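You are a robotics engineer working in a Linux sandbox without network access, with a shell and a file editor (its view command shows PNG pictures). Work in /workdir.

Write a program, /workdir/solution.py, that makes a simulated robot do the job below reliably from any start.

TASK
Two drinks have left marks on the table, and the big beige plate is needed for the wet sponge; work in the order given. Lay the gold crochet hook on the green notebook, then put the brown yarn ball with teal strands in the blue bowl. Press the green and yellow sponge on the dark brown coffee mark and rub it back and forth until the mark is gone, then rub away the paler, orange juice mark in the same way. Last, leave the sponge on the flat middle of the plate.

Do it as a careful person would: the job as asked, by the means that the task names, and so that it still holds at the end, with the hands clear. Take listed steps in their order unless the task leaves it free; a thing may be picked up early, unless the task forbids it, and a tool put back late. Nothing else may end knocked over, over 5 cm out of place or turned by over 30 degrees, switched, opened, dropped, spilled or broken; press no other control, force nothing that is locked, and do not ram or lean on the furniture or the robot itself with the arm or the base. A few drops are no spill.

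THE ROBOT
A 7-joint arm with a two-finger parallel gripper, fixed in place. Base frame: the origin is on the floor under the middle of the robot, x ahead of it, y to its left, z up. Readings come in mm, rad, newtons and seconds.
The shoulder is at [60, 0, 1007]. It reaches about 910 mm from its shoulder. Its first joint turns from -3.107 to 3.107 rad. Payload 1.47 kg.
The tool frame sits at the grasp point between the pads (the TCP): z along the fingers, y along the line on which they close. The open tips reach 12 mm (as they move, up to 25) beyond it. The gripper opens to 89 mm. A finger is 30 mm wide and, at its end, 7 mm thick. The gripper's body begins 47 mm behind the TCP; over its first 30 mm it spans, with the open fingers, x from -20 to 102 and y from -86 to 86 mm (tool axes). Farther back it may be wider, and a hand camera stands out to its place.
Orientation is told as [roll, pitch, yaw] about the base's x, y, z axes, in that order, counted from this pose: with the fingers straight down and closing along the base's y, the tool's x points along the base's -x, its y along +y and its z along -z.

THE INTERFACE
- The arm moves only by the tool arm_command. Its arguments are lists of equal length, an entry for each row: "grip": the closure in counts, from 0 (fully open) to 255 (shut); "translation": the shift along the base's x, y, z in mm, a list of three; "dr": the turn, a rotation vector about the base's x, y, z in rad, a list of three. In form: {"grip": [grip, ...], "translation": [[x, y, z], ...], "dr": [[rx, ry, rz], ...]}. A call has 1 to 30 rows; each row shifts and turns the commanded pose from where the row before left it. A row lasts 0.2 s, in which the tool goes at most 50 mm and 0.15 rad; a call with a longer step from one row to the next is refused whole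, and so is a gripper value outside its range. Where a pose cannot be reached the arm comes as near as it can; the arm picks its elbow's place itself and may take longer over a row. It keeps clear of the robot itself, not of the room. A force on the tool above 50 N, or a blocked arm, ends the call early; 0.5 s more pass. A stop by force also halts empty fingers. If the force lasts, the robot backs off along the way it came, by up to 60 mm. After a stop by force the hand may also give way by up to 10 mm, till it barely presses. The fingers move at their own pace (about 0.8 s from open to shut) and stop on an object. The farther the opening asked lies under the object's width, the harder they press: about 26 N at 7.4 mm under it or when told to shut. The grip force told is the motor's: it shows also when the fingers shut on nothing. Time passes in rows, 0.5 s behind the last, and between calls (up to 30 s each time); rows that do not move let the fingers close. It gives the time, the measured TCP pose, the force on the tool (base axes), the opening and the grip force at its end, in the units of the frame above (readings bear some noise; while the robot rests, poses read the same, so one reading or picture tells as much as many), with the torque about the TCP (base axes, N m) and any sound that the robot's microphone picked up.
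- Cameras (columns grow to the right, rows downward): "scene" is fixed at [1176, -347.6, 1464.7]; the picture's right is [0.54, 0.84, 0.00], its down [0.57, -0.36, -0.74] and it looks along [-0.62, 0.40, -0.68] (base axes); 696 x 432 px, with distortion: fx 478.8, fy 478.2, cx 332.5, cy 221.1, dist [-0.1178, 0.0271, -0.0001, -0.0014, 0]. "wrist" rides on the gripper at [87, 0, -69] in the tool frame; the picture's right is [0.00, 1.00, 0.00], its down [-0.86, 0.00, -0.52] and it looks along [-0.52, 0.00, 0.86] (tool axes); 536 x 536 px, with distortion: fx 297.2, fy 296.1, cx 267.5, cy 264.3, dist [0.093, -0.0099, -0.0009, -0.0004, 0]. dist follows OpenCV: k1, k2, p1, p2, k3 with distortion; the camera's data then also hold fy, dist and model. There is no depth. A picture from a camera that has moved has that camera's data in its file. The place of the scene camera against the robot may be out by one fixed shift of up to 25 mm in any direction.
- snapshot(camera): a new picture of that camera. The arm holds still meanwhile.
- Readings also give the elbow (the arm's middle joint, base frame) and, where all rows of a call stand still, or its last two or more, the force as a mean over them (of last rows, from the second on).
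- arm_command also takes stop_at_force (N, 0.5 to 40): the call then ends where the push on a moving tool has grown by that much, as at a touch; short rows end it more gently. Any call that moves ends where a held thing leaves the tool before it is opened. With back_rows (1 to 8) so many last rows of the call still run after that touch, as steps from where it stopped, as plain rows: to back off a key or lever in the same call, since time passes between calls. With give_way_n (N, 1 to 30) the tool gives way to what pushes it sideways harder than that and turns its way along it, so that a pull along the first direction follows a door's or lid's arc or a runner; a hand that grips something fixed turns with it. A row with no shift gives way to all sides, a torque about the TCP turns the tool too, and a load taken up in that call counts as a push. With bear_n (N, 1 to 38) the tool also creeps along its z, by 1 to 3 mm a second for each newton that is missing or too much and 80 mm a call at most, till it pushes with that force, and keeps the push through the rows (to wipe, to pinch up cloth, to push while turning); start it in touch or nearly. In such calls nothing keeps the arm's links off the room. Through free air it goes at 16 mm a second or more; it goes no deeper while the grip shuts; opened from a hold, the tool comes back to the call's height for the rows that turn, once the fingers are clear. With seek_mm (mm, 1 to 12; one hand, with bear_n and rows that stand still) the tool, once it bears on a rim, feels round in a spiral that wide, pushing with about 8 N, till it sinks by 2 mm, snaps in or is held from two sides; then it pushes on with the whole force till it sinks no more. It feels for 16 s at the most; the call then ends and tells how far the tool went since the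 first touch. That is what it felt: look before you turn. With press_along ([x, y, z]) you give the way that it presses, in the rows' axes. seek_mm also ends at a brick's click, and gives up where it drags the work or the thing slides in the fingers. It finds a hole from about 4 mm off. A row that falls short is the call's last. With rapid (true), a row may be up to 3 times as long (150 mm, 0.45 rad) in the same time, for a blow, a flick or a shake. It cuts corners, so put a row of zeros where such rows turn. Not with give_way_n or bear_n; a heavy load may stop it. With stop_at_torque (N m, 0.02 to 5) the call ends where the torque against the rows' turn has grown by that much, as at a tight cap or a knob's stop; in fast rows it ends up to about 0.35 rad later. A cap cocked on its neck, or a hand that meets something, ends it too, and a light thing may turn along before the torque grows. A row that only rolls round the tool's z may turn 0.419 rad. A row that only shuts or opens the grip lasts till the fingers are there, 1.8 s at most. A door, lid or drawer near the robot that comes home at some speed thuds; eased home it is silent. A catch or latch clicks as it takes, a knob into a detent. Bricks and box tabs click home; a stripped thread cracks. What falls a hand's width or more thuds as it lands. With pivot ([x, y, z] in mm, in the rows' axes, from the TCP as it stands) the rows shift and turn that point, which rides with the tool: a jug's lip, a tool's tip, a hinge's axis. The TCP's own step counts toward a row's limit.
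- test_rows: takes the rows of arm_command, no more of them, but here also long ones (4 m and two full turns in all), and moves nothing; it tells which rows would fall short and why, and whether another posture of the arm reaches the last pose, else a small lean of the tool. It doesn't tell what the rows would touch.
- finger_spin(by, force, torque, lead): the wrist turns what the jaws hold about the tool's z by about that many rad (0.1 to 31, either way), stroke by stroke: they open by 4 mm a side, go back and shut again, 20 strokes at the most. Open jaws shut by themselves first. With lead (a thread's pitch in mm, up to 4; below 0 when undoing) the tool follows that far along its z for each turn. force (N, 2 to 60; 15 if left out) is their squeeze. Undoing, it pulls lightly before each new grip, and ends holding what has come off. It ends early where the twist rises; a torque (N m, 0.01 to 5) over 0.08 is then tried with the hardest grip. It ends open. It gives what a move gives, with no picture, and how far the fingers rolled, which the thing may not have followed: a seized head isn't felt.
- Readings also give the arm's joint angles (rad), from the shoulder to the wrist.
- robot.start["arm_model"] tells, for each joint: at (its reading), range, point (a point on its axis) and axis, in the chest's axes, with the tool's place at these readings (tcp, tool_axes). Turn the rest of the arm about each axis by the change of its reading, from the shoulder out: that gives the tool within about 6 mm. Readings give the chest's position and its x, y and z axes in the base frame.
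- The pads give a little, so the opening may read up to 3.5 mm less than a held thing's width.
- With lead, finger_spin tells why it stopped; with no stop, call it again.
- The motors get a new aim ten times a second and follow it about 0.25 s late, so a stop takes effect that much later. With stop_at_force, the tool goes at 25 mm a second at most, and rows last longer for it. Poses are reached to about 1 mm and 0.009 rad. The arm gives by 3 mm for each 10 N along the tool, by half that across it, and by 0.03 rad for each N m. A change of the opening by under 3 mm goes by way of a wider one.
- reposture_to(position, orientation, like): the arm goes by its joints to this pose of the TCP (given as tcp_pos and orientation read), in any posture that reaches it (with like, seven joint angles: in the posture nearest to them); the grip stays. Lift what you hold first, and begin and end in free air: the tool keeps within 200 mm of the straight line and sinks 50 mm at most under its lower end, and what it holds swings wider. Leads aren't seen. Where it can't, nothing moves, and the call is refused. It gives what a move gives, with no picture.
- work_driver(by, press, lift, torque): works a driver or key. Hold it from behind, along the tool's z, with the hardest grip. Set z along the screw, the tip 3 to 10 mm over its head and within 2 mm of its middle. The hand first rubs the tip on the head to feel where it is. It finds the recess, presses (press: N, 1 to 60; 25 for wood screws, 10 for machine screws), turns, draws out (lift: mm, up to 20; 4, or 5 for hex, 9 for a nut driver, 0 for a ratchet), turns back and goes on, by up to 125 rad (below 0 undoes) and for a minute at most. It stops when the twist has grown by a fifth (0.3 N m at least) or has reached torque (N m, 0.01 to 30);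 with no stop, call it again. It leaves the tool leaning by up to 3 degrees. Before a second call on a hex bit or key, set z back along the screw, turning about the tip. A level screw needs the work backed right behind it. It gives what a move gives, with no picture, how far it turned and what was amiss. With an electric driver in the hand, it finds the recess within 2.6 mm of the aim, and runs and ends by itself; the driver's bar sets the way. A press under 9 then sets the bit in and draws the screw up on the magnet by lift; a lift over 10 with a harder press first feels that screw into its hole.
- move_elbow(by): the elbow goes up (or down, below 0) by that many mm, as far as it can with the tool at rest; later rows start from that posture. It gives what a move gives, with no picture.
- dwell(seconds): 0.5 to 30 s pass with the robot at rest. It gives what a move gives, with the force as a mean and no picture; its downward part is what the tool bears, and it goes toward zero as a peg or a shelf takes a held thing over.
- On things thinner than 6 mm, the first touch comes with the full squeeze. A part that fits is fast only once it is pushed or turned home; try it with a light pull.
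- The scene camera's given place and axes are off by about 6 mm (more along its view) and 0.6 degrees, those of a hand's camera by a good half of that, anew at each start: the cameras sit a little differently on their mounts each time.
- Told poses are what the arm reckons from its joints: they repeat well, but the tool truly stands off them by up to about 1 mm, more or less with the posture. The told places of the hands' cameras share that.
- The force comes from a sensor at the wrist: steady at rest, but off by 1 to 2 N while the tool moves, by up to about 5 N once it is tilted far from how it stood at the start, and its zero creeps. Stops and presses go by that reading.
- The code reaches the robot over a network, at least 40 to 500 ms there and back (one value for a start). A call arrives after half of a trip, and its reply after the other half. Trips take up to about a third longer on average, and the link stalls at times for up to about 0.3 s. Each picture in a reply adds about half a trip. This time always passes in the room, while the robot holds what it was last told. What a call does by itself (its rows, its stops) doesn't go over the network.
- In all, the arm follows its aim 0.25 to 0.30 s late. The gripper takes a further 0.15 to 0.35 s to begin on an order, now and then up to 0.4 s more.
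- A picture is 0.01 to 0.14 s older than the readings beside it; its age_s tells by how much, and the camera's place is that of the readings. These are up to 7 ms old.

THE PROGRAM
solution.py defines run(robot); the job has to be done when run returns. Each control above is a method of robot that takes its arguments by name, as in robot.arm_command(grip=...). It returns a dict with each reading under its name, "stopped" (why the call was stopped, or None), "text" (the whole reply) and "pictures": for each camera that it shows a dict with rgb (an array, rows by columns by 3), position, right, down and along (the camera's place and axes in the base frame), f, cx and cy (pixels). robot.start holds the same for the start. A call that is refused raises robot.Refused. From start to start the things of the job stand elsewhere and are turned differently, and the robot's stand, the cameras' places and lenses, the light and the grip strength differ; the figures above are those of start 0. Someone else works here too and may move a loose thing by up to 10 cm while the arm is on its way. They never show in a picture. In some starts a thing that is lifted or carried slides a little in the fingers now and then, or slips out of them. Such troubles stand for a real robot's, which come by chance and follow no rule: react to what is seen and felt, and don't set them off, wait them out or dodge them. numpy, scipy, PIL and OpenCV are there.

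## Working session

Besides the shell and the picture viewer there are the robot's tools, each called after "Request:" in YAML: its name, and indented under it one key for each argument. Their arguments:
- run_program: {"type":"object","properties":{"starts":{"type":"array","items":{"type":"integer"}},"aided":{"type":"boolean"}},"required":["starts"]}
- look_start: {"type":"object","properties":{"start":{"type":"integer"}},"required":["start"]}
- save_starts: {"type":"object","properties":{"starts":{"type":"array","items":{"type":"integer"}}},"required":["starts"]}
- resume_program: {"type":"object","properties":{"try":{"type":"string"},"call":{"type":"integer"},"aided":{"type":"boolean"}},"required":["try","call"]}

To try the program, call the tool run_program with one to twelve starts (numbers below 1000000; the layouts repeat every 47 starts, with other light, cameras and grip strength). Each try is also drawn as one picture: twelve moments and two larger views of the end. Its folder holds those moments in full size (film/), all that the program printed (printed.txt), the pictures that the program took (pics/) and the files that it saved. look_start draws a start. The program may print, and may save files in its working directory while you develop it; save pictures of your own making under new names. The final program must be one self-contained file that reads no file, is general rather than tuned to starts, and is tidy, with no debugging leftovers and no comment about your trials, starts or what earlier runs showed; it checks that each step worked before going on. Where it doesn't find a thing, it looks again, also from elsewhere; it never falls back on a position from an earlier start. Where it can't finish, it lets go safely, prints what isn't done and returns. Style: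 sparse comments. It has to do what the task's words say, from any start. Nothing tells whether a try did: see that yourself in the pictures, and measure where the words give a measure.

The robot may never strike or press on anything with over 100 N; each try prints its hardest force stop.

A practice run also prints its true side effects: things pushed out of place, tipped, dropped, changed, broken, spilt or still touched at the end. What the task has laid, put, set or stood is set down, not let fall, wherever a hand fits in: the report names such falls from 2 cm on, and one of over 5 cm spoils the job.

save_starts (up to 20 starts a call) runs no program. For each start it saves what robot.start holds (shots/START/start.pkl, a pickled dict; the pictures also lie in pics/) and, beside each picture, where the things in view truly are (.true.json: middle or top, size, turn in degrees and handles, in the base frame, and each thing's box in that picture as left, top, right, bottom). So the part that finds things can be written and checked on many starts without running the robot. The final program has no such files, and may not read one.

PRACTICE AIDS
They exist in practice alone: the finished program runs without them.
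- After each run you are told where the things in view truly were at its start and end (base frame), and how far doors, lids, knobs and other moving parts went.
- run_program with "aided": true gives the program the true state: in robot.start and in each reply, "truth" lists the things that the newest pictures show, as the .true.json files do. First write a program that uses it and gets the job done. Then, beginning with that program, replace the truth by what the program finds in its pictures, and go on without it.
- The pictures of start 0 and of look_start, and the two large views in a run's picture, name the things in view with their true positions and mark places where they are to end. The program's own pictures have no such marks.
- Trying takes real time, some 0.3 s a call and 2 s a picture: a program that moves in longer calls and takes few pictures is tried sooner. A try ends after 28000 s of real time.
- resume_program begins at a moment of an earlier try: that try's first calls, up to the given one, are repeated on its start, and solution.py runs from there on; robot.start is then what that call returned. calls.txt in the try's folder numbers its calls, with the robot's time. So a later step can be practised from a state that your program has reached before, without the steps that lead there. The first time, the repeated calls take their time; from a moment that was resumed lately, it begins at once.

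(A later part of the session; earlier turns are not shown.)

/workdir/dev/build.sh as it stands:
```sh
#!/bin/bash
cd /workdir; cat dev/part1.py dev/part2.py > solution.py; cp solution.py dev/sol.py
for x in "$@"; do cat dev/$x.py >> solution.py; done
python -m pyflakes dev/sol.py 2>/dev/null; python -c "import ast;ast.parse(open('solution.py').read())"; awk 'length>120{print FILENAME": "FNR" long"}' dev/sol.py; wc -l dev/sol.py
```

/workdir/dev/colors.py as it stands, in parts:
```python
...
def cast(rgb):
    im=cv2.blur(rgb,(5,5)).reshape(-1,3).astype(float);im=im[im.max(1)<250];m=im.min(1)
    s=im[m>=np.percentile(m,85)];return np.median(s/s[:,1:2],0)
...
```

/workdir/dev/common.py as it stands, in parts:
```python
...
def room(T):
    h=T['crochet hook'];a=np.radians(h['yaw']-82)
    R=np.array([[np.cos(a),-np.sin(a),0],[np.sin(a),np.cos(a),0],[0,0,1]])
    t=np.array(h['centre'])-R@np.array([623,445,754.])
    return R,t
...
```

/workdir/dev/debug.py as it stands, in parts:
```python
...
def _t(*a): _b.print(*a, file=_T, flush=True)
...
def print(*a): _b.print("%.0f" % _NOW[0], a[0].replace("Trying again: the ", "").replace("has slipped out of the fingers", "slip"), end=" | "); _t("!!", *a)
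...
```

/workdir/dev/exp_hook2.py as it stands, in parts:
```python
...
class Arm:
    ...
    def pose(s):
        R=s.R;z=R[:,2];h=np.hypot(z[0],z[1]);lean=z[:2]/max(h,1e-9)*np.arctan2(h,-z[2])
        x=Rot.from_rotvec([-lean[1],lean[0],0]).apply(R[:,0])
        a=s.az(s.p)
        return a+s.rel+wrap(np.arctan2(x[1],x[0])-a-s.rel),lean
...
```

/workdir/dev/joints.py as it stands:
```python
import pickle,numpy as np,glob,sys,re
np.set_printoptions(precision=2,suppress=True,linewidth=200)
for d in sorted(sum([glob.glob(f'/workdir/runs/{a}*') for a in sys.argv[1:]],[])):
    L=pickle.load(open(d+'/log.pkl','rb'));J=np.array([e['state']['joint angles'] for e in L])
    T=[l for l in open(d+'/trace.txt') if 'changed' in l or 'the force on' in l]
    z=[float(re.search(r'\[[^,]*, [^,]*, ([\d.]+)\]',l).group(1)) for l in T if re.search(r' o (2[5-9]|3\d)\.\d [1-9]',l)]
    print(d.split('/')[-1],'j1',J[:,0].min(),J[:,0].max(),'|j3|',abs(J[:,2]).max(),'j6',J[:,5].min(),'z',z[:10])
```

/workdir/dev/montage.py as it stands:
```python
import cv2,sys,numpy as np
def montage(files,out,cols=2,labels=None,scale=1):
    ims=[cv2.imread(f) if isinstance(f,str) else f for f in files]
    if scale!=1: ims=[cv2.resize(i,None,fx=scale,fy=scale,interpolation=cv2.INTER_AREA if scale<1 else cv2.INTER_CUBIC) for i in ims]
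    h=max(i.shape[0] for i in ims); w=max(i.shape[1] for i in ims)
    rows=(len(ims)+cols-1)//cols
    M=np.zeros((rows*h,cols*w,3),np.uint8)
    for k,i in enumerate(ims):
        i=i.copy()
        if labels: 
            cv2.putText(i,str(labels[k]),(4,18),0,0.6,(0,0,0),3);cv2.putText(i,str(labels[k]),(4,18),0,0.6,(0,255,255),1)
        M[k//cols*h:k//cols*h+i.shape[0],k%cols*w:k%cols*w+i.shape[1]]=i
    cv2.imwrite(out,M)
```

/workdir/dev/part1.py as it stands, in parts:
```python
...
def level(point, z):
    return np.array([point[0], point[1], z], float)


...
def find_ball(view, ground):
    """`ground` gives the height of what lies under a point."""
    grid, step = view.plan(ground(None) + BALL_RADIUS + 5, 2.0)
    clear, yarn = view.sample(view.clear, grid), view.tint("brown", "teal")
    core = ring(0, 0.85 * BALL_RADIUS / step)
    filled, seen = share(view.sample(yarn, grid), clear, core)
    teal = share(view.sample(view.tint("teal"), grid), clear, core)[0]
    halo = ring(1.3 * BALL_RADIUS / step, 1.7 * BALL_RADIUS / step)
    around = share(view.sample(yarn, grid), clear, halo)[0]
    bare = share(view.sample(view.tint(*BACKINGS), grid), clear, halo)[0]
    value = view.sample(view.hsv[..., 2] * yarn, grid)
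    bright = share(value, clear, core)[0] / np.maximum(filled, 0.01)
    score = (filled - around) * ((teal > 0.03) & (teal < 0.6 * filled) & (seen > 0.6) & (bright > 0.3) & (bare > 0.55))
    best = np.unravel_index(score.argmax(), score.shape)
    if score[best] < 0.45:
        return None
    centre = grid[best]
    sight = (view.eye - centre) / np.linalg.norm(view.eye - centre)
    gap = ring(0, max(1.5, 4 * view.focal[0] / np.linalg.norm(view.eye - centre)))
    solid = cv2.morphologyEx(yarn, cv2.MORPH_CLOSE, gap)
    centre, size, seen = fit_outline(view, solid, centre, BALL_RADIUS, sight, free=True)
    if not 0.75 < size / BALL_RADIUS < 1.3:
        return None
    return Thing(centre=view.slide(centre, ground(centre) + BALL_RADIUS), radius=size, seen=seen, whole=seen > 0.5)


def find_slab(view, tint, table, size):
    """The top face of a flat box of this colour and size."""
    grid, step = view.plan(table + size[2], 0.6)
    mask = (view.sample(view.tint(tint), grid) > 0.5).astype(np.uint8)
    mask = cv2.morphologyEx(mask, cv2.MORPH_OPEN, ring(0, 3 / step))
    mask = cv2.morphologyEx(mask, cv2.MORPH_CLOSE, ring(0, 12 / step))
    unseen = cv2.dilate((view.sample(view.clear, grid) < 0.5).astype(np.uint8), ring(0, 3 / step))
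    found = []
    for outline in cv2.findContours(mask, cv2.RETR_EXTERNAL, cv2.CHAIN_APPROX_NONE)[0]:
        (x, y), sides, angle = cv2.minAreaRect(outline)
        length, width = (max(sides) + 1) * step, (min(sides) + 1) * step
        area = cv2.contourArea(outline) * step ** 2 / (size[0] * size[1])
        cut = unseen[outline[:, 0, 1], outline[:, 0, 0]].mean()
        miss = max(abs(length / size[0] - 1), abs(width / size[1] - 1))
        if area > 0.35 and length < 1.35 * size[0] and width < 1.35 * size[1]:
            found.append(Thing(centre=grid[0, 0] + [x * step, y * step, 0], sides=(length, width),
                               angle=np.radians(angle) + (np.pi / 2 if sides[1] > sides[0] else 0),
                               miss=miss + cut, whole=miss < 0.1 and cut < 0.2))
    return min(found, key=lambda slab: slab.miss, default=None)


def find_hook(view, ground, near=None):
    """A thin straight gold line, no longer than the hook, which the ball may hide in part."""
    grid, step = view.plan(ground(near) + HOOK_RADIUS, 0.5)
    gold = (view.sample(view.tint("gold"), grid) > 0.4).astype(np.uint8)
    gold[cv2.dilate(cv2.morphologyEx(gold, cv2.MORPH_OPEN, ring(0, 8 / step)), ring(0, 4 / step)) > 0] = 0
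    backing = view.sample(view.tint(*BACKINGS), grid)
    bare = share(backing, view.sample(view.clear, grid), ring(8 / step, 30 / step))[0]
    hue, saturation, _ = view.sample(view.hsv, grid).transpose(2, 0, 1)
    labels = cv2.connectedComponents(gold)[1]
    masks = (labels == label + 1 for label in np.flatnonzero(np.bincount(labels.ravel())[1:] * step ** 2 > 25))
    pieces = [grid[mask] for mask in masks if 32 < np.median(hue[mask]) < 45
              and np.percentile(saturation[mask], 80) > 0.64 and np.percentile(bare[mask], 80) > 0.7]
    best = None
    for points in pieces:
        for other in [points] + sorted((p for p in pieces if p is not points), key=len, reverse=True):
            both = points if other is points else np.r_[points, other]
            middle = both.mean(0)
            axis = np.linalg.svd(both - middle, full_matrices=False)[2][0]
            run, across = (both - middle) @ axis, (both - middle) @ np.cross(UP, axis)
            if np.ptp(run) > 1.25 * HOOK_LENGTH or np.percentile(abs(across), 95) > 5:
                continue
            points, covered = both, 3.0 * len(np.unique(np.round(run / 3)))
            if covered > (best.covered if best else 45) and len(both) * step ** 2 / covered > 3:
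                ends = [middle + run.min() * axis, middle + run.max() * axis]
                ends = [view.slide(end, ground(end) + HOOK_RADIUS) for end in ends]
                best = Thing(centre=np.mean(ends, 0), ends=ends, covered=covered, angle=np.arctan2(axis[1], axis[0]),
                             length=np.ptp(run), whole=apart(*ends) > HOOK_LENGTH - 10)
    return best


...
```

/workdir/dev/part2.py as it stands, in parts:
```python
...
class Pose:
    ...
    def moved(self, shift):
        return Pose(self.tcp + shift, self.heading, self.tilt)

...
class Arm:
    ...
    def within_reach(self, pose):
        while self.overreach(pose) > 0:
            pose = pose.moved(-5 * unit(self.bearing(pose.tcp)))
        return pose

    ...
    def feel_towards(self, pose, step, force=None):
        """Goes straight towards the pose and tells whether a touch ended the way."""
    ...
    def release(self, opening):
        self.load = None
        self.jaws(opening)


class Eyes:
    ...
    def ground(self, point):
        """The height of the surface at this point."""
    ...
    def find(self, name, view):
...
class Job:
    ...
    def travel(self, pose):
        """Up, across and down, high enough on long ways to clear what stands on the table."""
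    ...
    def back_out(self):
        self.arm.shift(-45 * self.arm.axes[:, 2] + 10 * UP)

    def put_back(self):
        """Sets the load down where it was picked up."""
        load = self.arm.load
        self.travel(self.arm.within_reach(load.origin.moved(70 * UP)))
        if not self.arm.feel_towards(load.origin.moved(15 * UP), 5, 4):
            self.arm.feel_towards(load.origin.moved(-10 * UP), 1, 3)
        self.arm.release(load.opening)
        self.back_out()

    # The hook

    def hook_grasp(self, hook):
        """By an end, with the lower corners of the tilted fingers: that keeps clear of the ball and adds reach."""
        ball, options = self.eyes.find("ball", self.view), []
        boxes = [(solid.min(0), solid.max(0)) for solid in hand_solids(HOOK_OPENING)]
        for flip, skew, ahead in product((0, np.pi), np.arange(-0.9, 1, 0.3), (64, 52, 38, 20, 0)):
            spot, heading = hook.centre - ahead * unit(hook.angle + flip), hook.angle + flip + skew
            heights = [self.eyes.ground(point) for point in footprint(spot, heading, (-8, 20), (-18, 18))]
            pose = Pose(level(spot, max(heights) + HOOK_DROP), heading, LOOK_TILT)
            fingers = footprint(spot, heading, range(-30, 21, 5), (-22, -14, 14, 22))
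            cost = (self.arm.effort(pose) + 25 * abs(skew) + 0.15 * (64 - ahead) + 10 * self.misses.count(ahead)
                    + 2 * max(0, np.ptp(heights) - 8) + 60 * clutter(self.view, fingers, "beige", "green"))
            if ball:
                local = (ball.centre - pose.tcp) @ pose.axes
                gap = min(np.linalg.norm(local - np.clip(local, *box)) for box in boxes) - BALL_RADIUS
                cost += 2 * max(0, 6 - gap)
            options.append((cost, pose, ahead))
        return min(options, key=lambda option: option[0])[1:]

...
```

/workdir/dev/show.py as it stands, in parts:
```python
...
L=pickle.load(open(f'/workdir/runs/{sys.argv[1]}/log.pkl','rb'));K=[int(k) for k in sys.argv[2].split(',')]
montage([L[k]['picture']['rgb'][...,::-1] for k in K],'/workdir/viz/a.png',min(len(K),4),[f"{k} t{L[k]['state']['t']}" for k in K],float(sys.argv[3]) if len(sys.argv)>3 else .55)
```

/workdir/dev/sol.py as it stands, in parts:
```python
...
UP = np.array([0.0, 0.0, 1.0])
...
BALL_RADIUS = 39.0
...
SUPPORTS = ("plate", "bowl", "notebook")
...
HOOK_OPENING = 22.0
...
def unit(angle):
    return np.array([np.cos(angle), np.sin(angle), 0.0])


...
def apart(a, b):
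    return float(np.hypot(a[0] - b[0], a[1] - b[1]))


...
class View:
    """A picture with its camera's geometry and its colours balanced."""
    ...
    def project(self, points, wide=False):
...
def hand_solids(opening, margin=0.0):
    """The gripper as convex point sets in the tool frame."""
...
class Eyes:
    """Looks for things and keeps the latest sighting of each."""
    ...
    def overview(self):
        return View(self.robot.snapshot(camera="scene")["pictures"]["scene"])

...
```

```bash
cd /workdir && for s in 10 24 6 20; do echo "== $s"; grep "DROP" runs/019_start$s/trace.txt; done; grep -n "find bowl\|DROP ball\|find ball" runs/019_start24/trace.txt | cut -c1-120 | head -24; python dev/joints.py 019
```

```text
== 10
!! DROP hook [611.4, 365.3, 805.1]
!! DROP hook [606.9, 351.4, 925.8]
!! DROP ball [576.4, 440.0, 868.5]
!! DROP ball [433.3, 436.1, 886.5]
== 24
!! DROP hook [690.8, -173.4, 855.0]
!! DROP hook [688.7, 208.9, 928.8]
!! DROP ball [722.9, -94.7, 815.0]
!! DROP ball [647.8, 49.8, 889.2]
!! DROP sponge [498.6, 164.1, 873.9]
!! DROP sponge [510.6, -28.2, 835.3]
== 6
!! DROP hook [612.1, 363.8, 828.1]
!! DROP hook [299.1, 648.9, 923.0]
!! DROP ball [577.2, 442.4, 831.9]
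!! DROP ball [344.4, 485.7, 888.9]
!! DROP sponge [253.6, 453.4, 848.5]
!! DROP sponge [375.2, 341.2, 782.4]
== 20
!! DROP hook [612.1, 364.5, 855.4]
!! DROP hook [605.7, 359.1, 910.3]
!! DROP ball [578.5, 440.9, 895.9]
!! DROP ball [199.3, 394.9, 896.1]
!! DROP sponge [284.8, 545.7, 827.4]
!! DROP sponge [380.7, 342.6, 836.1]
2:   find bowl centre=[626.4 288.1 790. ] radius=57.0 seen=0.72 whole=1.0
6:   find ball centre=[710.4 -81.5 788. ] radius=40.27 seen=0.92 whole=1.0
22:   find ball centre=[725.7 -95.3 787.1] radius=38.88 seen=0.96 whole=1.0
47:   find ball centre=[724.8 -95.3 787.1] radius=38.62 seen=0.94 whole=1.0
66:   find bowl centre=[650.1 269.4 789.1] radius=57.0 seen=1.0 whole=1.0
69:   find ball None
84:   find bowl centre=[643.8 307.5 789.1] radius=57.0 seen=0.53 whole=1.0
96:   find bowl centre=[645.1 307.3 789.1] radius=57.0 seen=0.24 whole=0.0
103:   find ball centre=[724.5 -95.6 787.1] radius=39.44 seen=0.99 whole=1.0
106:   find ball centre=[724.4 -95.6 787.1] radius=39.98 seen=0.99 whole=1.0
109:   find ball centre=[724.4 -95.8 787.1] radius=41.35 seen=0.99 whole=1.0
114:!! DROP ball [722.9, -94.7, 815.0]
117:!! DROP ball [647.8, 49.8, 889.2]
124:   find ball centre=[753.4 155.2 778.1] radius=39.97 seen=0.85 whole=1.0
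128:   find bowl centre=[644.3 305.3 789.1] radius=57.0 seen=0.48 whole=1.0
130:   find ball centre=[757.3 155.4 778.1] radius=36.98 seen=0.87 whole=1.0
133:   find ball centre=[757.1 154.9 778.1] radius=36.52 seen=0.92 whole=1.0
136:   find ball centre=[756.5 154.9 778.1] radius=36.81 seen=0.95 whole=1.0
144:   find bowl centre=[642.8 307.2 789.1] radius=57.0 seen=0.8 whole=1.0
145:   find bowl centre=[642.8 307.2 789.1] radius=57.0 seen=0.8 whole=1.0
155:   find bowl centre=[642.6 306.9 789.1] radius=57.0 seen=1.0 whole=1.0
156:   find bowl centre=[642.6 306.9 789.1] radius=57.0 seen=1.0 whole=1.0
157:   find ball centre=[644.4 306.2 785.1] radius=39.24 seen=0.88 whole=1.0
183:   find bowl centre=[642.  305.8 789.1] radius=57.0 seen=0.2 whole=0.0
019_start10 j1 0.178 1.939 |j3| 0.789 j6 0.044 z []
019_start20 j1 0.421 1.48 |j3| 0.524 j6 -0.007 z [786.5, 786.2, 786.1, 785.9, 785.9, 786.2, 786.3, 786.5, 795.5]
019_start24 j1 -0.773 0.49 |j3| 0.511 j6 0.063 z [786.2, 786.7, 786.7, 785.1, 784.8, 785.1, 784.9, 785.3, 794.2]
019_start6 j1 0.066 1.244 |j3| 0.609 j6 0.065 z [789.4, 793.8, 794.3, 794.6, 794.6, 794.2, 794.4, 794.5, 802.1]
```

View /workdir/runs/019_start10/film.png

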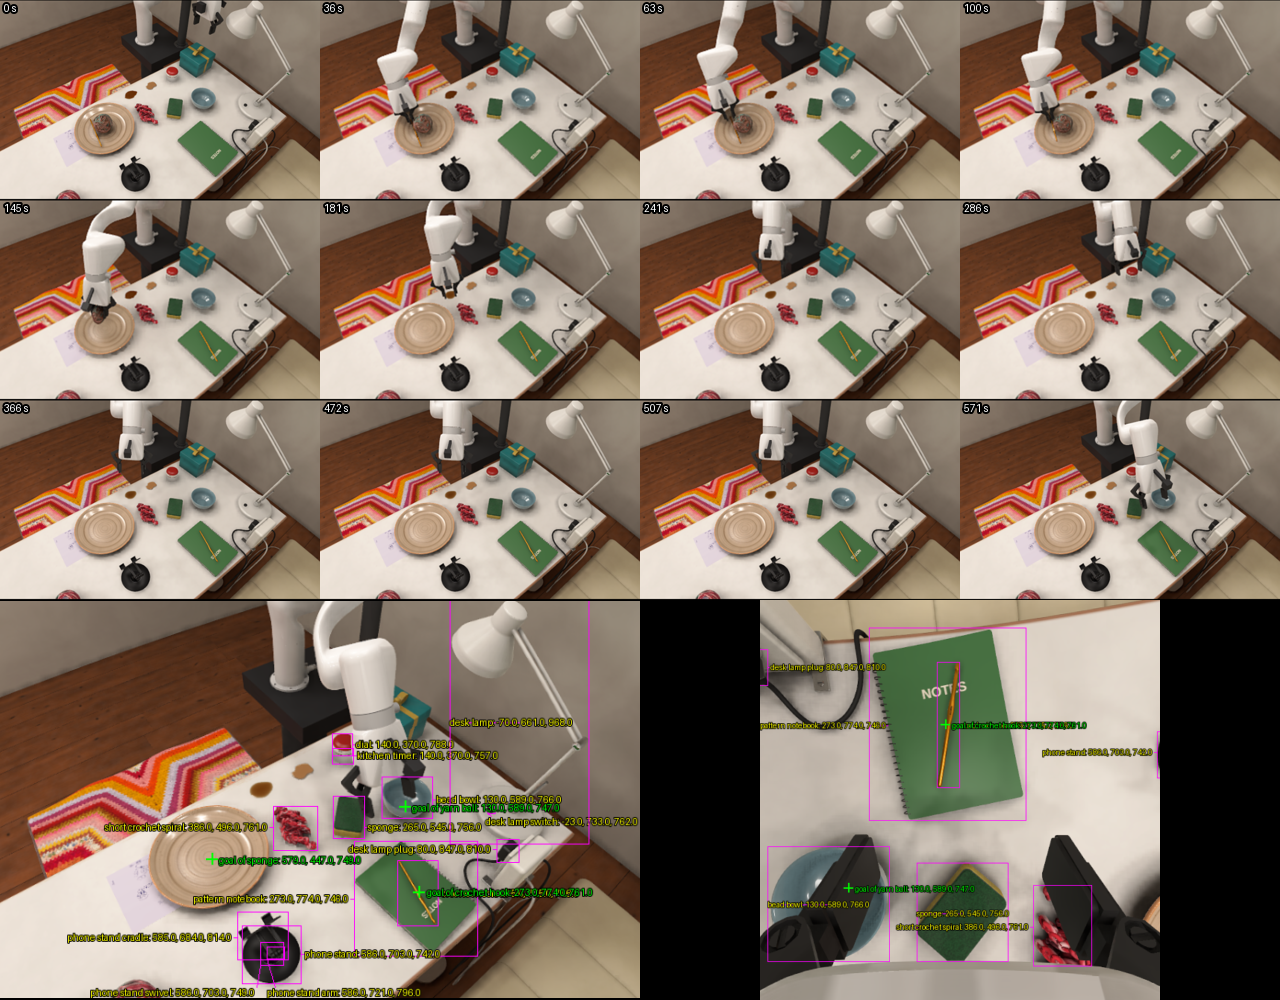

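```bash
cd /workdir && sed -n 60,86p runs/019_start24/trace.txt | cut -c1-135; echo; grep "find ball c" runs/019_start10/trace.txt | tail -4 | cut -c1-100; awk '$1=="t" && $2>181 && $2<245' runs/019_start10/trace.txt | cut -c1-70 | head -24
```

```text
!! DROP hook [688.7, 208.9, 928.8]
 t 73.4 12  [688.7, 209.0, 928.8] [0.002, 0.724, -2.552] F [-0.2, -0.4, -0.3] o 0.0 22.6 
!! Trying again: the hook has slipped out of the fingers.
 t 75.0 4  [609.6, 181.7, 930.5] [-0.002, 0.538, -2.81] F [-0.5, -0.4, -0.5] o 88.7 0.0 
PIC 10 mount [ 8.9 -1.6 -4.9] 21 table 739.1
   find plate centre=[727.  -90.4 765.1] radius=130.0 seen=0.25 whole=0.0
   find bowl centre=[650.1 269.4 789.1] radius=57.0 seen=1.0 whole=1.0
   find notebook centre=[849.  322.7 752.1] sides=[209.7 142.9] angle=2.48 miss=0.46 whole=0.0
   find hook centre=[735.1 240.3 748.6] covered=162.0 angle=0.59 length=159.2 whole=1.0
   find ball None
 t 77.7 3  [633.0, 171.6, 880.7] [0.0, 0.541, -2.557] F [-0.3, -0.3, -0.4] o 22.4 0.1 
PIC 11 mount [ 9.  -1.5 -4.9] 23 table 739.1
   find hook centre=[734.7 240.4 748.6] covered=165.0 angle=0.59 length=160.87 whole=1.0
 t 79.3 2  [653.6, 186.2, 838.2] [-0.002, 0.538, -2.555] F [-0.5, -0.1, 0.5] o 22.4 0.1 
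PIC 12 mount [ 9.1 -1.5 -4.9] 24 table 739.1
   find hook centre=[734.6 240.3 748.6] covered=165.0 angle=0.59 length=161.71 whole=1.0
 t 83.4 14 {'stop_at_force': 5} [681.4, 204.8, 782.0] [-0.002, 0.538, -2.555] F [-0.1, -0.4, 0.1] o 22.4 0.0 
 t 87.3 27 {'stop_at_force': 3} [681.5, 204.9, 768.8] [-0.002, 0.538, -2.555] F [-0.3, -0.3, 0.3] o 22.4 0.0 stopped in row 16: the for
 t 88.6 1  [681.4, 205.0, 768.7] [-0.002, 0.538, -2.555] F [-0.2, -0.5, -0.2] o 5.6 26.6 
 t 89.7 2  [681.5, 204.9, 768.8] [-0.002, 0.538, -2.555] F [-0.3, -0.7, -0.2] o 5.6 27.0 
 t 91.0 3  [668.2, 195.4, 794.1] [0.002, 0.544, -2.554] F [0.1, -0.3, -0.3] o 5.6 26.6 
 t 92.9 6  [667.9, 195.6, 924.6] [0.0, 0.543, -2.555] F [-0.2, 0.0, -0.4] o 5.6 27.2 
 t 94.2 2  [688.3, 242.9, 924.7] [-0.001, 0.742, -2.56] F [-0.4, 0.0, -0.5] o 5.6 26.7 
PIC 13 mount [ 9.1 -1.5 -4.9] 24 table 739.1
   find bowl centre=[643.8 307.5 789.1] radius=57.0 seen=0.53 whole=1.0
   find notebook centre=[850.9 325.5 752.1] sides=[209.8 150.1] angle=2.48 miss=0.01 whole=1.0
   find notebook centre=[850.9 325.5 752.1] sides=[209.8 150.1] angle=2.48 miss=0.01 whole=1.0

   find ball centre=[632.8 404.9 783.9] radius=40.83 seen=0.99 whole=1.0
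   find ball centre=[632.4 404.7 783.6] radius=40.32 seen=0.99 whole=1.0
   find ball centre=[631.9 404.2 783.6] radius=41.3 seen=0.95 whole=1.0
   find ball centre=[632.1 404.5 783.6] radius=42.34 seen=0.93 whole=1.0
 t 181.3 14  [433.3, 436.1, 886.5] [-0.068, 0.311, -1.968] F [0.2, -0.
 t 183.2 2  [433.2, 435.9, 927.5] [0.0, 0.314, -1.955] F [0.6, 0.3, 0.
 t 185.1 5  [378.7, 372.6, 926.4] [-0.001, 0.543, -2.279] F [0.4, -0.4
 t 188.9 5  [288.8, 482.5, 926.8] [0.0, 0.531, -2.017] F [0.2, 0.5, 0.
 t 191.8 6  [467.6, 409.0, 927.1] [-0.005, 0.544, -2.355] F [0.1, 0.0,
 t 195.7 11  [183.7, 501.8, 926.4] [0.005, 0.543, -1.368] F [0.6, -0.2
 t 198.4 5  [276.3, 647.6, 927.0] [0.005, 0.532, -1.682] F [0.2, -0.2,
 t 201.3 6  [248.5, 463.0, 926.2] [-0.004, 0.546, -1.904] F [0.0, 0.0,
 t 203.8 4  [294.5, 348.4, 936.1] [0.0, 0.351, -2.162] F [0.1, 0.0, 0.
 t 206.1 3  [361.7, 395.1, 927.3] [0.0, 0.536, -2.22] F [0.1, 0.0, 0.4
 t 209.4 8  [274.2, 648.6, 926.5] [-0.003, 0.539, -1.684] F [0.4, 0.4,
 t 212.9 9  [378.6, 371.5, 926.2] [0.0, 0.541, -2.278] F [0.2, 0.5, 0.
 t 216.7 5  [289.2, 482.3, 926.7] [0.005, 0.541, -2.014] F [0.1, -0.1,
 t 219.6 6  [468.7, 408.4, 927.2] [-0.009, 0.543, -2.36] F [0.4, 0.2, 
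 t 223.5 11  [184.2, 500.8, 926.2] [0.007, 0.539, -1.375] F [0.4, 0.2,
 t 226.2 5  [276.3, 648.3, 927.3] [-0.003, 0.539, -1.69] F [0.6, 0.2, 
 t 229.0 6  [248.7, 463.3, 926.3] [0.0, 0.539, -1.894] F [0.2, 0.1, 0.
 t 231.5 4  [294.6, 348.5, 935.8] [0.003, 0.352, -2.163] F [0.2, 0.1, 
 t 233.9 3  [361.7, 393.3, 927.4] [0.005, 0.536, -2.223] F [-0.1, -0.1
 t 237.2 8  [274.9, 648.1, 925.8] [-0.003, 0.541, -1.686] F [0.0, -0.1
 t 240.6 9  [379.1, 372.2, 927.0] [-0.002, 0.544, -2.279] F [-0.1, -0.
 t 244.4 5  [289.3, 482.8, 926.3] [0.0, 0.534, -2.012] F [0.4, 0.3, 0.
```

```bash
cd /workdir
python - <<'E'
s=open('dev/part2.py').read()
old=s[s.index('        ball, options = self.eyes.find("ball", self.view), []'):s.index("        for flip, skew, ahead in product")]
new='''        ball, bowl, options = self.eyes.find("ball", self.view), self.seen.get("bowl"), []
        spheres = ([(ball.centre, BALL_RADIUS)] if ball else []) + ([(bowl.centre - 15 * UP, 62)] if bowl else [])
        boxes = [(solid.min(0), solid.max(0)) for solid in hand_solids(HOOK_OPENING)]
'''
s=s.replace(old,new)
s=s.replace('''            if ball:
                local = (ball.centre - pose.tcp) @ pose.axes
                gap = min(np.linalg.norm(local - np.clip(local, *box)) for box in boxes) - BALL_RADIUS
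''','''            for centre, radius in spheres:
                local = (centre - pose.tcp) @ pose.axes
                gap = min(np.linalg.norm(local - np.clip(local, *box)) for box in boxes) - radius
''')
open('dev/part2.py','w').write(s)
E
cat > dev/moves.py <<'E'


_loc = Job.locate; _MOVED = set()
def _loc2(self, name):
    """Stands in for a thing that is moved right after it was looked at."""
    thing = _loc(self, name)
    if name not in _MOVED and name != "marks" and (name not in SUPPORTS or self.arm.load):
        _MOVED.add(name)
        rng = np.random.default_rng(int(abs(thing.centre[:2]).sum() * 100))
        d = rng.uniform(25, 100) * unit(rng.uniform(0, 6.3))
        thing.centre = thing.centre + d
        _t("!! MOVE", name, d)
    return thing
Job.locate = _loc2
E
dev/build.sh debug moves
```

```text
949 dev/sol.py
```

Request:
run_program:
  starts: [3,9,15]

```text
start 3: the program ran to its end; ended at 504 s after 246 calls; force stops 0; side effects: none; picture: runs/020_start3/film.png
truly, at the start (base frame, mm): crochet hook middle [445.0, -623.0, 754.0], turned -8.0 degrees; pattern notebook middle [761.0, -409.0, 746.0], turned -93.0 degrees; yarn ball middle [445.0, -581.0, 788.0], turned -90.0 degrees; bead bowl top [541.0, -128.0, 747.0], turned -159.0 degrees; sponge middle [508.0, -278.0, 756.0]; stoneware plate top [447.0, -579.0, 749.0], turned -90.0 degrees; short crochet spiral middle [492.0, -390.0, 761.0], turned -90.0 degrees; dial middle [370.0, -140.0, 788.0], turned to 0.0 degrees (shut 0.0, open 355.0); stoneware plate middle [447.0, -579.0, 753.0], turned -90.0 degrees; kitchen timer middle [370.0, -140.0, 757.0], turned -90.0 degrees
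truly, at the end (base frame, mm): crochet hook middle [761.0, -412.0, 756.0], turned -31.0 degrees; pattern notebook middle [761.0, -409.0, 746.0], turned -93.0 degrees; yarn ball middle [531.0, -124.0, 786.0], turned -26.0 degrees; sponge middle [448.0, -579.0, 765.0]; stoneware plate top [447.0, -579.0, 749.0], turned -90.0 degrees; short crochet spiral middle [492.0, -390.0, 761.0], turned -90.0 degrees; stoneware plate middle [447.0, -579.0, 753.0], turned -90.0 degrees; stitch chart middle [434.0, -718.0, 740.0], its own corners [[355.0, -645.0, 740.0], [356.0, -791.0, 740.0], [514.0, -790.0, 740.0], [513.0, -644.0, 740.0]], 100% lying open; phone stand cradle middle [684.0, -585.0, 814.0], turned to 0.0 degrees (shut 0.0, open -50.0); dial middle [370.0, -140.0, 788.0], turned to 0.0 degrees (shut 0.0, open 355.0); kitchen timer middle [370.0, -140.0, 757.0], turned -90.0 degrees; phone stand arm middle [721.0, -586.0, 796.0], turned to 0.0 degrees (shut -35.0, open 15.0); phone stand swivel middle [703.0, -586.0, 749.0], turned to -0.0 degrees (shut -180.0, open 180.0); phone stand middle [703.0, -586.0, 742.0], turned -90.0 degrees; bead bowl middle [525.0, -125.0, 766.0], turned -156.0 degrees
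truly, parts that move: dial turns from 0 (shut) to 355 (open) degrees: 0 at the start, 0 to 0 on the way, 0 at the end; phone stand cradle turns from 0 (shut) to -50 (open) degrees: 0 at the start, 0 to 0 on the way, 0 at the end; phone stand arm turns from -35 (shut) to 15 (open) degrees: 0 at the start, 0 to 0 on the way, 0 at the end; phone stand swivel turns from -180 (shut) to 180 (open) degrees: -0 at the start, -0 to -0 on the way, -0 at the end; desk lamp switch slides from 0 (shut) to 2 (open) mm: -0 at the start, -0 to -0 on the way, -0 at the end
22 hook has moved. | 67 hook does not come to rest where it should. | 147 ball has moved. | 183 ball does not come to rest where it should. | 256 sponge has moved. | 451 sponge is not in the middle of the plate. | 502 Done. |

start 9: the program ran to its end; ended at 452 s after 236 calls; force stops 0; side effects: none; picture: runs/020_start9/film.png
truly, at the start (base frame, mm): crochet hook middle [623.0, 445.0, 754.0], turned 82.0 degrees; pattern notebook middle [423.0, 749.0, 746.0], turned 1.0 degrees; yarn ball middle [580.0, 445.0, 788.0], turned 0.0 degrees; bead bowl top [167.0, 632.0, 747.0], turned 140.0 degrees; sponge middle [270.0, 470.0, 756.0]; stoneware plate top [579.0, 447.0, 749.0], turned 0.0 degrees; stoneware plate middle [579.0, 447.0, 753.0], turned 0.0 degrees; short crochet spiral middle [390.0, 492.0, 761.0], turned 0.0 degrees; dial middle [140.0, 370.0, 788.0], turned to 0.0 degrees (shut 0.0, open 355.0)
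truly, at the end (base frame, mm): crochet hook middle [428.0, 749.0, 756.0], turned 64.0 degrees; pattern notebook middle [425.0, 749.0, 746.0], turned 2.0 degrees; yarn ball middle [165.0, 638.0, 786.0], turned 66.0 degrees; sponge middle [577.0, 450.0, 765.0]; stoneware plate top [579.0, 447.0, 749.0], turned 0.0 degrees; stoneware plate middle [579.0, 447.0, 753.0], turned 0.0 degrees; short crochet spiral middle [390.0, 492.0, 761.0], turned 0.0 degrees; stitch chart middle [718.0, 434.0, 740.0], its own corners [[645.0, 355.0, 740.0], [791.0, 356.0, 740.0], [790.0, 514.0, 740.0], [644.0, 513.0, 740.0]], 100% lying open; phone stand cradle middle [585.0, 684.0, 814.0], turned to 0.0 degrees (shut 0.0, open -50.0); dial middle [140.0, 370.0, 788.0], turned to 0.0 degrees (shut 0.0, open 355.0); kitchen timer middle [140.0, 370.0, 757.0], turned 0.0 degrees; phone stand arm middle [586.0, 721.0, 796.0], turned to 0.0 degrees (shut -35.0, open 15.0); phone stand swivel middle [586.0, 703.0, 749.0], turned to -0.0 degrees (shut -180.0, open 180.0); phone stand middle [586.0, 703.0, 742.0], turned 0.0 degrees; bead bowl middle [167.0, 632.0, 766.0], turned 139.0 degrees
truly, parts that move: dial turns from 0 (shut) to 355 (open) degrees: 0 at the start, 0 to 0 on the way, 0 at the end; phone stand cradle turns from 0 (shut) to -50 (open) degrees: 0 at the start, 0 to 0 on the way, 0 at the end; phone stand arm turns from -35 (shut) to 15 (open) degrees: 0 at the start, 0 to 0 on the way, 0 at the end; phone stand swivel turns from -180 (shut) to 180 (open) degrees: -0 at the start, -0 to -0 on the way, -0 at the end; desk lamp switch slides from 0 (shut) to 2 (open) mm: -0 at the start, -0 to -0 on the way, -0 at the end
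21 hook has moved. | 67 hook does not lie on the notebook. | 112 ball has moved. | 143 ball does not come to rest where it should. | 210 sponge has moved. | 402 sponge is not in the middle of the plate. | 452 Done. |

start 15: the program ran to its end; ended at 449 s after 233 calls; force stops 0; side effects: none; picture: runs/020_start15/film.png
truly, at the start (base frame, mm): crochet hook middle [791.0, -90.0, 754.0], turned 37.0 degrees; pattern notebook middle [842.0, 284.0, 746.0], turned 57.0 degrees; yarn ball middle [761.0, -60.0, 788.0], turned -45.0 degrees; bead bowl top [603.0, 410.0, 747.0], turned -141.0 degrees; sponge middle [595.0, 189.0, 756.0]; stoneware plate top [761.0, -58.0, 749.0], turned -45.0 degrees; box lid middle [279.0, 322.0, 837.0], turned -40.0 degrees; gift box middle [279.0, 322.0, 788.0], turned -40.0 degrees; dial middle [396.0, 198.0, 788.0], turned to 0.0 degrees (shut 0.0, open 355.0); kitchen timer middle [396.0, 198.0, 757.0], turned -45.0 degrees; desk lamp middle [453.0, 552.0, 968.0], turned -45.0 degrees; bead bowl middle [603.0, 410.0, 766.0], turned -141.0 degrees; desk lamp switch middle [537.0, 570.0, 762.0], slid to -0.0 (shut 0.0, open 2.0)
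truly, at the end (base frame, mm): crochet hook middle [844.0, 283.0, 756.0], turned 3.0 degrees; pattern notebook middle [842.0, 284.0, 746.0], turned 57.0 degrees; yarn ball middle [606.0, 414.0, 786.0], turned 23.0 degrees; sponge middle [758.0, -55.0, 765.0]; stoneware plate top [761.0, -58.0, 749.0], turned -45.0 degrees; stoneware plate middle [761.0, -58.0, 753.0], turned -45.0 degrees; short crochet spiral middle [659.0, 108.0, 761.0], turned -45.0 degrees; stitch chart middle [850.0, -165.0, 740.0], its own corners [[743.0, -169.0, 740.0], [847.0, -272.0, 740.0], [958.0, -160.0, 740.0], [854.0, -57.0, 740.0]], 100% lying open; phone stand cradle middle [933.0, 106.0, 814.0], turned to 0.0 degrees (shut 0.0, open -50.0); dial middle [396.0, 198.0, 788.0], turned to 0.0 degrees (shut 0.0, open 355.0); kitchen timer middle [396.0, 198.0, 757.0], turned -45.0 degrees; phone stand arm middle [959.0, 131.0, 796.0], turned to 0.0 degrees (shut -35.0, open 15.0); phone stand swivel middle [947.0, 119.0, 749.0], turned to -0.0 degrees (shut -180.0, open 180.0); phone stand middle [947.0, 118.0, 742.0], turned -45.0 degrees
truly, parts that move: dial turns from 0 (shut) to 355 (open) degrees: 0 at the start, 0 to 0 on the way, 0 at the end; desk lamp switch slides from 0 (shut) to 2 (open) mm: -0 at the start, -0 to -0 on the way, -0 at the end; phone stand cradle turns from 0 (shut) to -50 (open) degrees: 0 at the start, 0 to 0 on the way, 0 at the end; phone stand arm turns from -35 (shut) to 15 (open) degrees: 0 at the start, 0 to 0 on the way, 0 at the end; phone stand swivel turns from -180 (shut) to 180 (open) degrees: -0 at the start, -0 to -0 on the way, -0 at the end
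21 hook has moved. | 73 hook does not lie on the notebook. | 121 ball has moved. | 148 ball does not come to rest where it should. | 213 sponge has moved. | 400 sponge is not in the middle of the plate. | 449 Done. |
```

```bash
cd /workdir
python - <<'E'
s=open('dev/part2.py').read()
old=s[s.index("    def put_back(self):"):s.index("    # The hook\n")]
new='''    def put_back(self):
        """Sets the load down where it was picked up or, if the way there is barred, where it hangs."""
        arm, load = self.arm, self.arm.load
        with suppress(Trouble, self.robot.Refused):
            self.travel(arm.within_reach(load.origin.moved(70 * UP)))
        if arm.load:
            spot = load.origin.moved(level(arm.tcp - load.origin.tcp, 0))
            if not arm.feel_towards(spot.moved(15 * UP), 5, 4):
                arm.feel_towards(spot.moved(-20 * UP), 1, 3)
            arm.release(load.opening)
            self.back_out()

'''
s=s.replace(old,new)
open('dev/part2.py','w').write(s)
s=open('dev/part1.py').read()
s=s.replace('''[x * step, y * step, 0], sides=(length, width),
''','''[x * step, y * step, 0],
''')
s=s.replace('''                             length=np.ptp(run), whole=apart''','''                             whole=apart''')
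s=s.replace('''ground(centre) + BALL_RADIUS), radius=size, seen=seen, whole=seen > 0.5)''','''ground(centre) + BALL_RADIUS), whole=seen > 0.5)''')
open('dev/part1.py','w').write(s)
E
grep -n "\.sides\|\.length\|\.radius\|\.seen\b" dev/part1.py dev/part2.py | grep -v "self.seen\|eyes.seen"; dev/build.sh debug
```

```text
dev/part2.py:302:            if rim and rim.seen > 0.6:
dev/part2.py:303:                error = (self.view.eye[2] - rim.centre[2]) * (1 - PLATE_RADIUS / rim.radius)
952 dev/sol.py
```

Request:
save_starts:
  starts: [47,48,49,50,51,52,53,54,55,56,57,58,59,60,61,62,63,64,65,66]

```text
shots/47: start.pkl, pics/000_scene.true.json, pics/000_wrist.true.json
shots/48: start.pkl, pics/000_scene.true.json, pics/000_wrist.true.json
shots/49: start.pkl, pics/000_scene.true.json, pics/000_wrist.true.json
shots/50: start.pkl, pics/000_scene.true.json, pics/000_wrist.true.json
shots/51: start.pkl, pics/000_scene.true.json, pics/000_wrist.true.json
shots/52: start.pkl, pics/000_scene.true.json, pics/000_wrist.true.json
shots/53: start.pkl, pics/000_scene.true.json, pics/000_wrist.true.json
shots/54: start.pkl, pics/000_scene.true.json, pics/000_wrist.true.json
shots/55: start.pkl, pics/000_scene.true.json, pics/000_wrist.true.json
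shots/56: start.pkl, pics/000_scene.true.json, pics/000_wrist.true.json
shots/57: start.pkl, pics/000_scene.true.json, pics/000_wrist.true.json
shots/58: start.pkl, pics/000_scene.true.json, pics/000_wrist.true.json
shots/59: start.pkl, pics/000_scene.true.json, pics/000_wrist.true.json
shots/60: start.pkl, pics/000_scene.true.json, pics/000_wrist.true.json
shots/61: start.pkl, pics/000_scene.true.json, pics/000_wrist.true.json
shots/62: start.pkl, pics/000_scene.true.json, pics/000_wrist.true.json
shots/63: start.pkl, pics/000_scene.true.json, pics/000_wrist.true.json
shots/64: start.pkl, pics/000_scene.true.json, pics/000_wrist.true.json
shots/65: start.pkl, pics/000_scene.true.json, pics/000_wrist.true.json
shots/66: start.pkl, pics/000_scene.true.json, pics/000_wrist.true.json
```

Request:
save_starts:
  starts: [67,68,69,70,71,72,73,74,75,76,77,78,94,95,96,97,98,99,100,101]

```text
shots/67: start.pkl, pics/000_scene.true.json, pics/000_wrist.true.json
shots/68: start.pkl, pics/000_scene.true.json, pics/000_wrist.true.json
shots/69: start.pkl, pics/000_scene.true.json, pics/000_wrist.true.json
shots/70: start.pkl, pics/000_scene.true.json, pics/000_wrist.true.json
shots/71: start.pkl, pics/000_scene.true.json, pics/000_wrist.true.json
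shots/72: start.pkl, pics/000_scene.true.json, pics/000_wrist.true.json
shots/73: start.pkl, pics/000_scene.true.json, pics/000_wrist.true.json
shots/74: start.pkl, pics/000_scene.true.json, pics/000_wrist.true.json
shots/75: start.pkl, pics/000_scene.true.json, pics/000_wrist.true.json
shots/76: start.pkl, pics/000_scene.true.json, pics/000_wrist.true.json
shots/77: start.pkl, pics/000_scene.true.json, pics/000_wrist.true.json
shots/78: start.pkl, pics/000_scene.true.json, pics/000_wrist.true.json
shots/94: start.pkl, pics/000_scene.true.json, pics/000_wrist.true.json
shots/95: start.pkl, pics/000_scene.true.json, pics/000_wrist.true.json
shots/96: start.pkl, pics/000_scene.true.json, pics/000_wrist.true.json
shots/97: start.pkl, pics/000_scene.true.json, pics/000_wrist.true.json
shots/98: start.pkl, pics/000_scene.true.json, pics/000_wrist.true.json
shots/99: start.pkl, pics/000_scene.true.json, pics/000_wrist.true.json
shots/100: start.pkl, pics/000_scene.true.json, pics/000_wrist.true.json
shots/101: start.pkl, pics/000_scene.true.json, pics/000_wrist.true.json
```

Request:
save_starts:
  starts: [102,103,104,105,106,107,108,109,110,111,112,113,114,115,116,117,118,119,120,121]

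```text
shots/102: start.pkl, pics/000_scene.true.json, pics/000_wrist.true.json
shots/103: start.pkl, pics/000_scene.true.json, pics/000_wrist.true.json
shots/104: start.pkl, pics/000_scene.true.json, pics/000_wrist.true.json
shots/105: start.pkl, pics/000_scene.true.json, pics/000_wrist.true.json
shots/106: start.pkl, pics/000_scene.true.json, pics/000_wrist.true.json
shots/107: start.pkl, pics/000_scene.true.json, pics/000_wrist.true.json
shots/108: start.pkl, pics/000_scene.true.json, pics/000_wrist.true.json
shots/109: start.pkl, pics/000_scene.true.json, pics/000_wrist.true.json
shots/110: start.pkl, pics/000_scene.true.json, pics/000_wrist.true.json
shots/111: start.pkl, pics/000_scene.true.json, pics/000_wrist.true.json
shots/112: start.pkl, pics/000_scene.true.json, pics/000_wrist.true.json
shots/113: start.pkl, pics/000_scene.true.json, pics/000_wrist.true.json
shots/114: start.pkl, pics/000_scene.true.json, pics/000_wrist.true.json
shots/115: start.pkl, pics/000_scene.true.json, pics/000_wrist.true.json
shots/116: start.pkl, pics/000_scene.true.json, pics/000_wrist.true.json
shots/117: start.pkl, pics/000_scene.true.json, pics/000_wrist.true.json
shots/118: start.pkl, pics/000_scene.true.json, pics/000_wrist.true.json
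shots/119: start.pkl, pics/000_scene.true.json, pics/000_wrist.true.json
shots/120: start.pkl, pics/000_scene.true.json, pics/000_wrist.true.json
shots/121: start.pkl, pics/000_scene.true.json, pics/000_wrist.true.json
```

```bash
cd /workdir && cat > dev/evalscene.py <<'E'
import sys,os; sys.path.insert(0,'dev')
from common import *
import sol
rows=[]
for i in sorted(map(int,os.listdir('shots'))):
    d,T=load(i); e=sol.Eyes(None,None); v=sol.View(d['pictures']['scene']); bad=[]
    for n,tn in (('plate','stoneware plate'),('bowl','bead bowl'),('notebook','pattern notebook'),('sponge','sponge'),('marks',None),('ball','yarn ball')):
        t=e.find(n,v)
        if t: e.seen[n]=t
        if t is None: bad.append(n+':none'); continue
        if n=='marks':
            R,o=room(T); ref=R@np.array([314,345,740.])+o
            if len(t.marks)!=2 or sol.apart(t.centre,ref)>45: bad.append(f'marks:{len(t.marks)},{sol.apart(t.centre,ref):.0f}')
            elif sol.apart(t.marks[0].centre,R@np.array([373,342,740.])+o)>50: bad.append('order')
        elif tn in T and sol.apart(t.centre,T[tn].get('centre',T[tn].get('top')))>45: bad.append(f'{n}:far')
    w=d['pictures']['wrist']['rgb'].astype(np.float32); body=w[505:530,200:340]
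    m=body.mean((0,1)); g=body[...,1]; noise=(g-cv2.GaussianBlur(g,(0,0),2)).std()
    gg=cv2.GaussianBlur(w.mean(2),(0,0),.6)[380:500]; ed=np.percentile(abs(np.diff(gg,axis=1)),99.7)/max(np.percentile(gg,90),1)
    s=d['pictures']['scene']['rgb']; tab=np.percentile(s.min(2),92)
    rows.append((i,m[1],m[0]/m[1],m[2]/m[1],noise/m[1]*100,ed,tab,v.cast[0],v.cast[2]))
    if bad: print(i,*bad,end=' | ')
print()
A=np.array(rows); np.save('dev/light.npy',A)
for k,n in enumerate(['wristG','wR','wB','noise','edge','sceneTab','sR','sB'],1):
    o=np.argsort(A[:,k]); print(n,'low',[(int(A[j,0]),round(A[j,k],2)) for j in o[:3]],'med',round(np.median(A[:,k]),2),'high',[(int(A[j,0]),round(A[j,k],2)) for j in o[-3:]])
E
python dev/evalscene.py 2>&1 | sed 's/np.float64//g'
```

```text
60 marks:3,96 | 67 marks:3,208 | 71 ball:far | 100 notebook:far sponge:far | 
wristG low [(75, (72.32)), (111, (74.81)), (94, (87.7))] med 121.72 high [(58, (183.78)), (66, (185.42)), (23, (201.59))]
wR low [(64, (0.96)), (121, (0.98)), (18, (0.99))] med 1.11 high [(9, (1.3)), (95, (1.34)), (56, (1.41))]
wB low [(56, (0.74)), (96, (0.78)), (95, (0.8))] med 0.9 high [(16, (0.99)), (105, (0.99)), (64, (0.99))]
noise low [(100, (0.62)), (62, (0.71)), (64, (0.71))] med 6.05 high [(116, (21.33)), (22, (21.79)), (95, (22.9))]
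edge low [(58, (0.18)), (70, (0.2)), (16, (0.2))] med 0.29 high [(112, (0.41)), (59, (0.43)), (5, (0.43))]
sceneTab low [(49, (172.0)), (119, (175.0)), (19, (178.0))] med 205.5 high [(60, (247.0)), (18, (249.0)), (72, (254.0))]
sR low [(75, (0.93)), (55, (0.96)), (22, (0.98))] med 1.03 high [(100, (1.09)), (14, (1.1)), (19, (1.14))]
sB low [(19, (0.87)), (30, (0.89)), (97, (0.89))] med 0.95 high [(53, (1.0)), (0, (1.01)), (5, (1.01))]
```

```bash
cd /workdir && python - <<'E'
import sys,os; sys.path.insert(0,'dev')
from common import *
import sol
ims=[]
for i in (60,67,71,100):
    d,T=load(i); e=sol.Eyes(None,None); v=sol.View(d['pictures']['scene']); im=np.ascontiguousarray(d['pictures']['scene']['rgb'][...,::-1])
    for n,tn in (('plate','stoneware plate'),('bowl','bead bowl'),('notebook','pattern notebook'),('sponge','sponge'),('marks',None),('ball','yarn ball')):
        t=e.find(n,v); e.seen[n]=t
        for m in (t.marks if n=='marks' else [t]):
            p=v.project(m.centre[None])[0]; cv2.circle(im,(int(p[0]),int(p[1])),5,(255,0,255),2)
        if tn in T and i in (71,100): print(i,n,np.round(t.centre[:2]-T[tn].get('centre',T[tn].get('top'))[:2]),end='; ')
    ims.append(im)
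montage(ims,'viz/a.png',2,['60','67','71','100'],0.8)
print()
for i in (47,60,71,100):
    print(i,[np.round(load(k)[1]['pattern notebook']['centre']) for k in (i,i%47)])
E
```

```text
71 plate [-14. -14.]; 71 bowl [-17. -16.]; 71 notebook [-14. -15.]; 71 sponge [-18. -13.]; 71 ball [-32. -57.]; 100 notebook [-44.  12.]; 100 sponge [-47.   3.]; 100 ball [-35.   4.]; 
47 [array([862., 301., 746.]), array([862., 301., 746.])]
60 [array([ 783., -380.,  746.]), array([ 783., -380.,  746.])]
71 [array([853., 327., 746.]), array([853., 327., 746.])]
100 [array([344., 835., 746.]), array([344., 835., 746.])]
```

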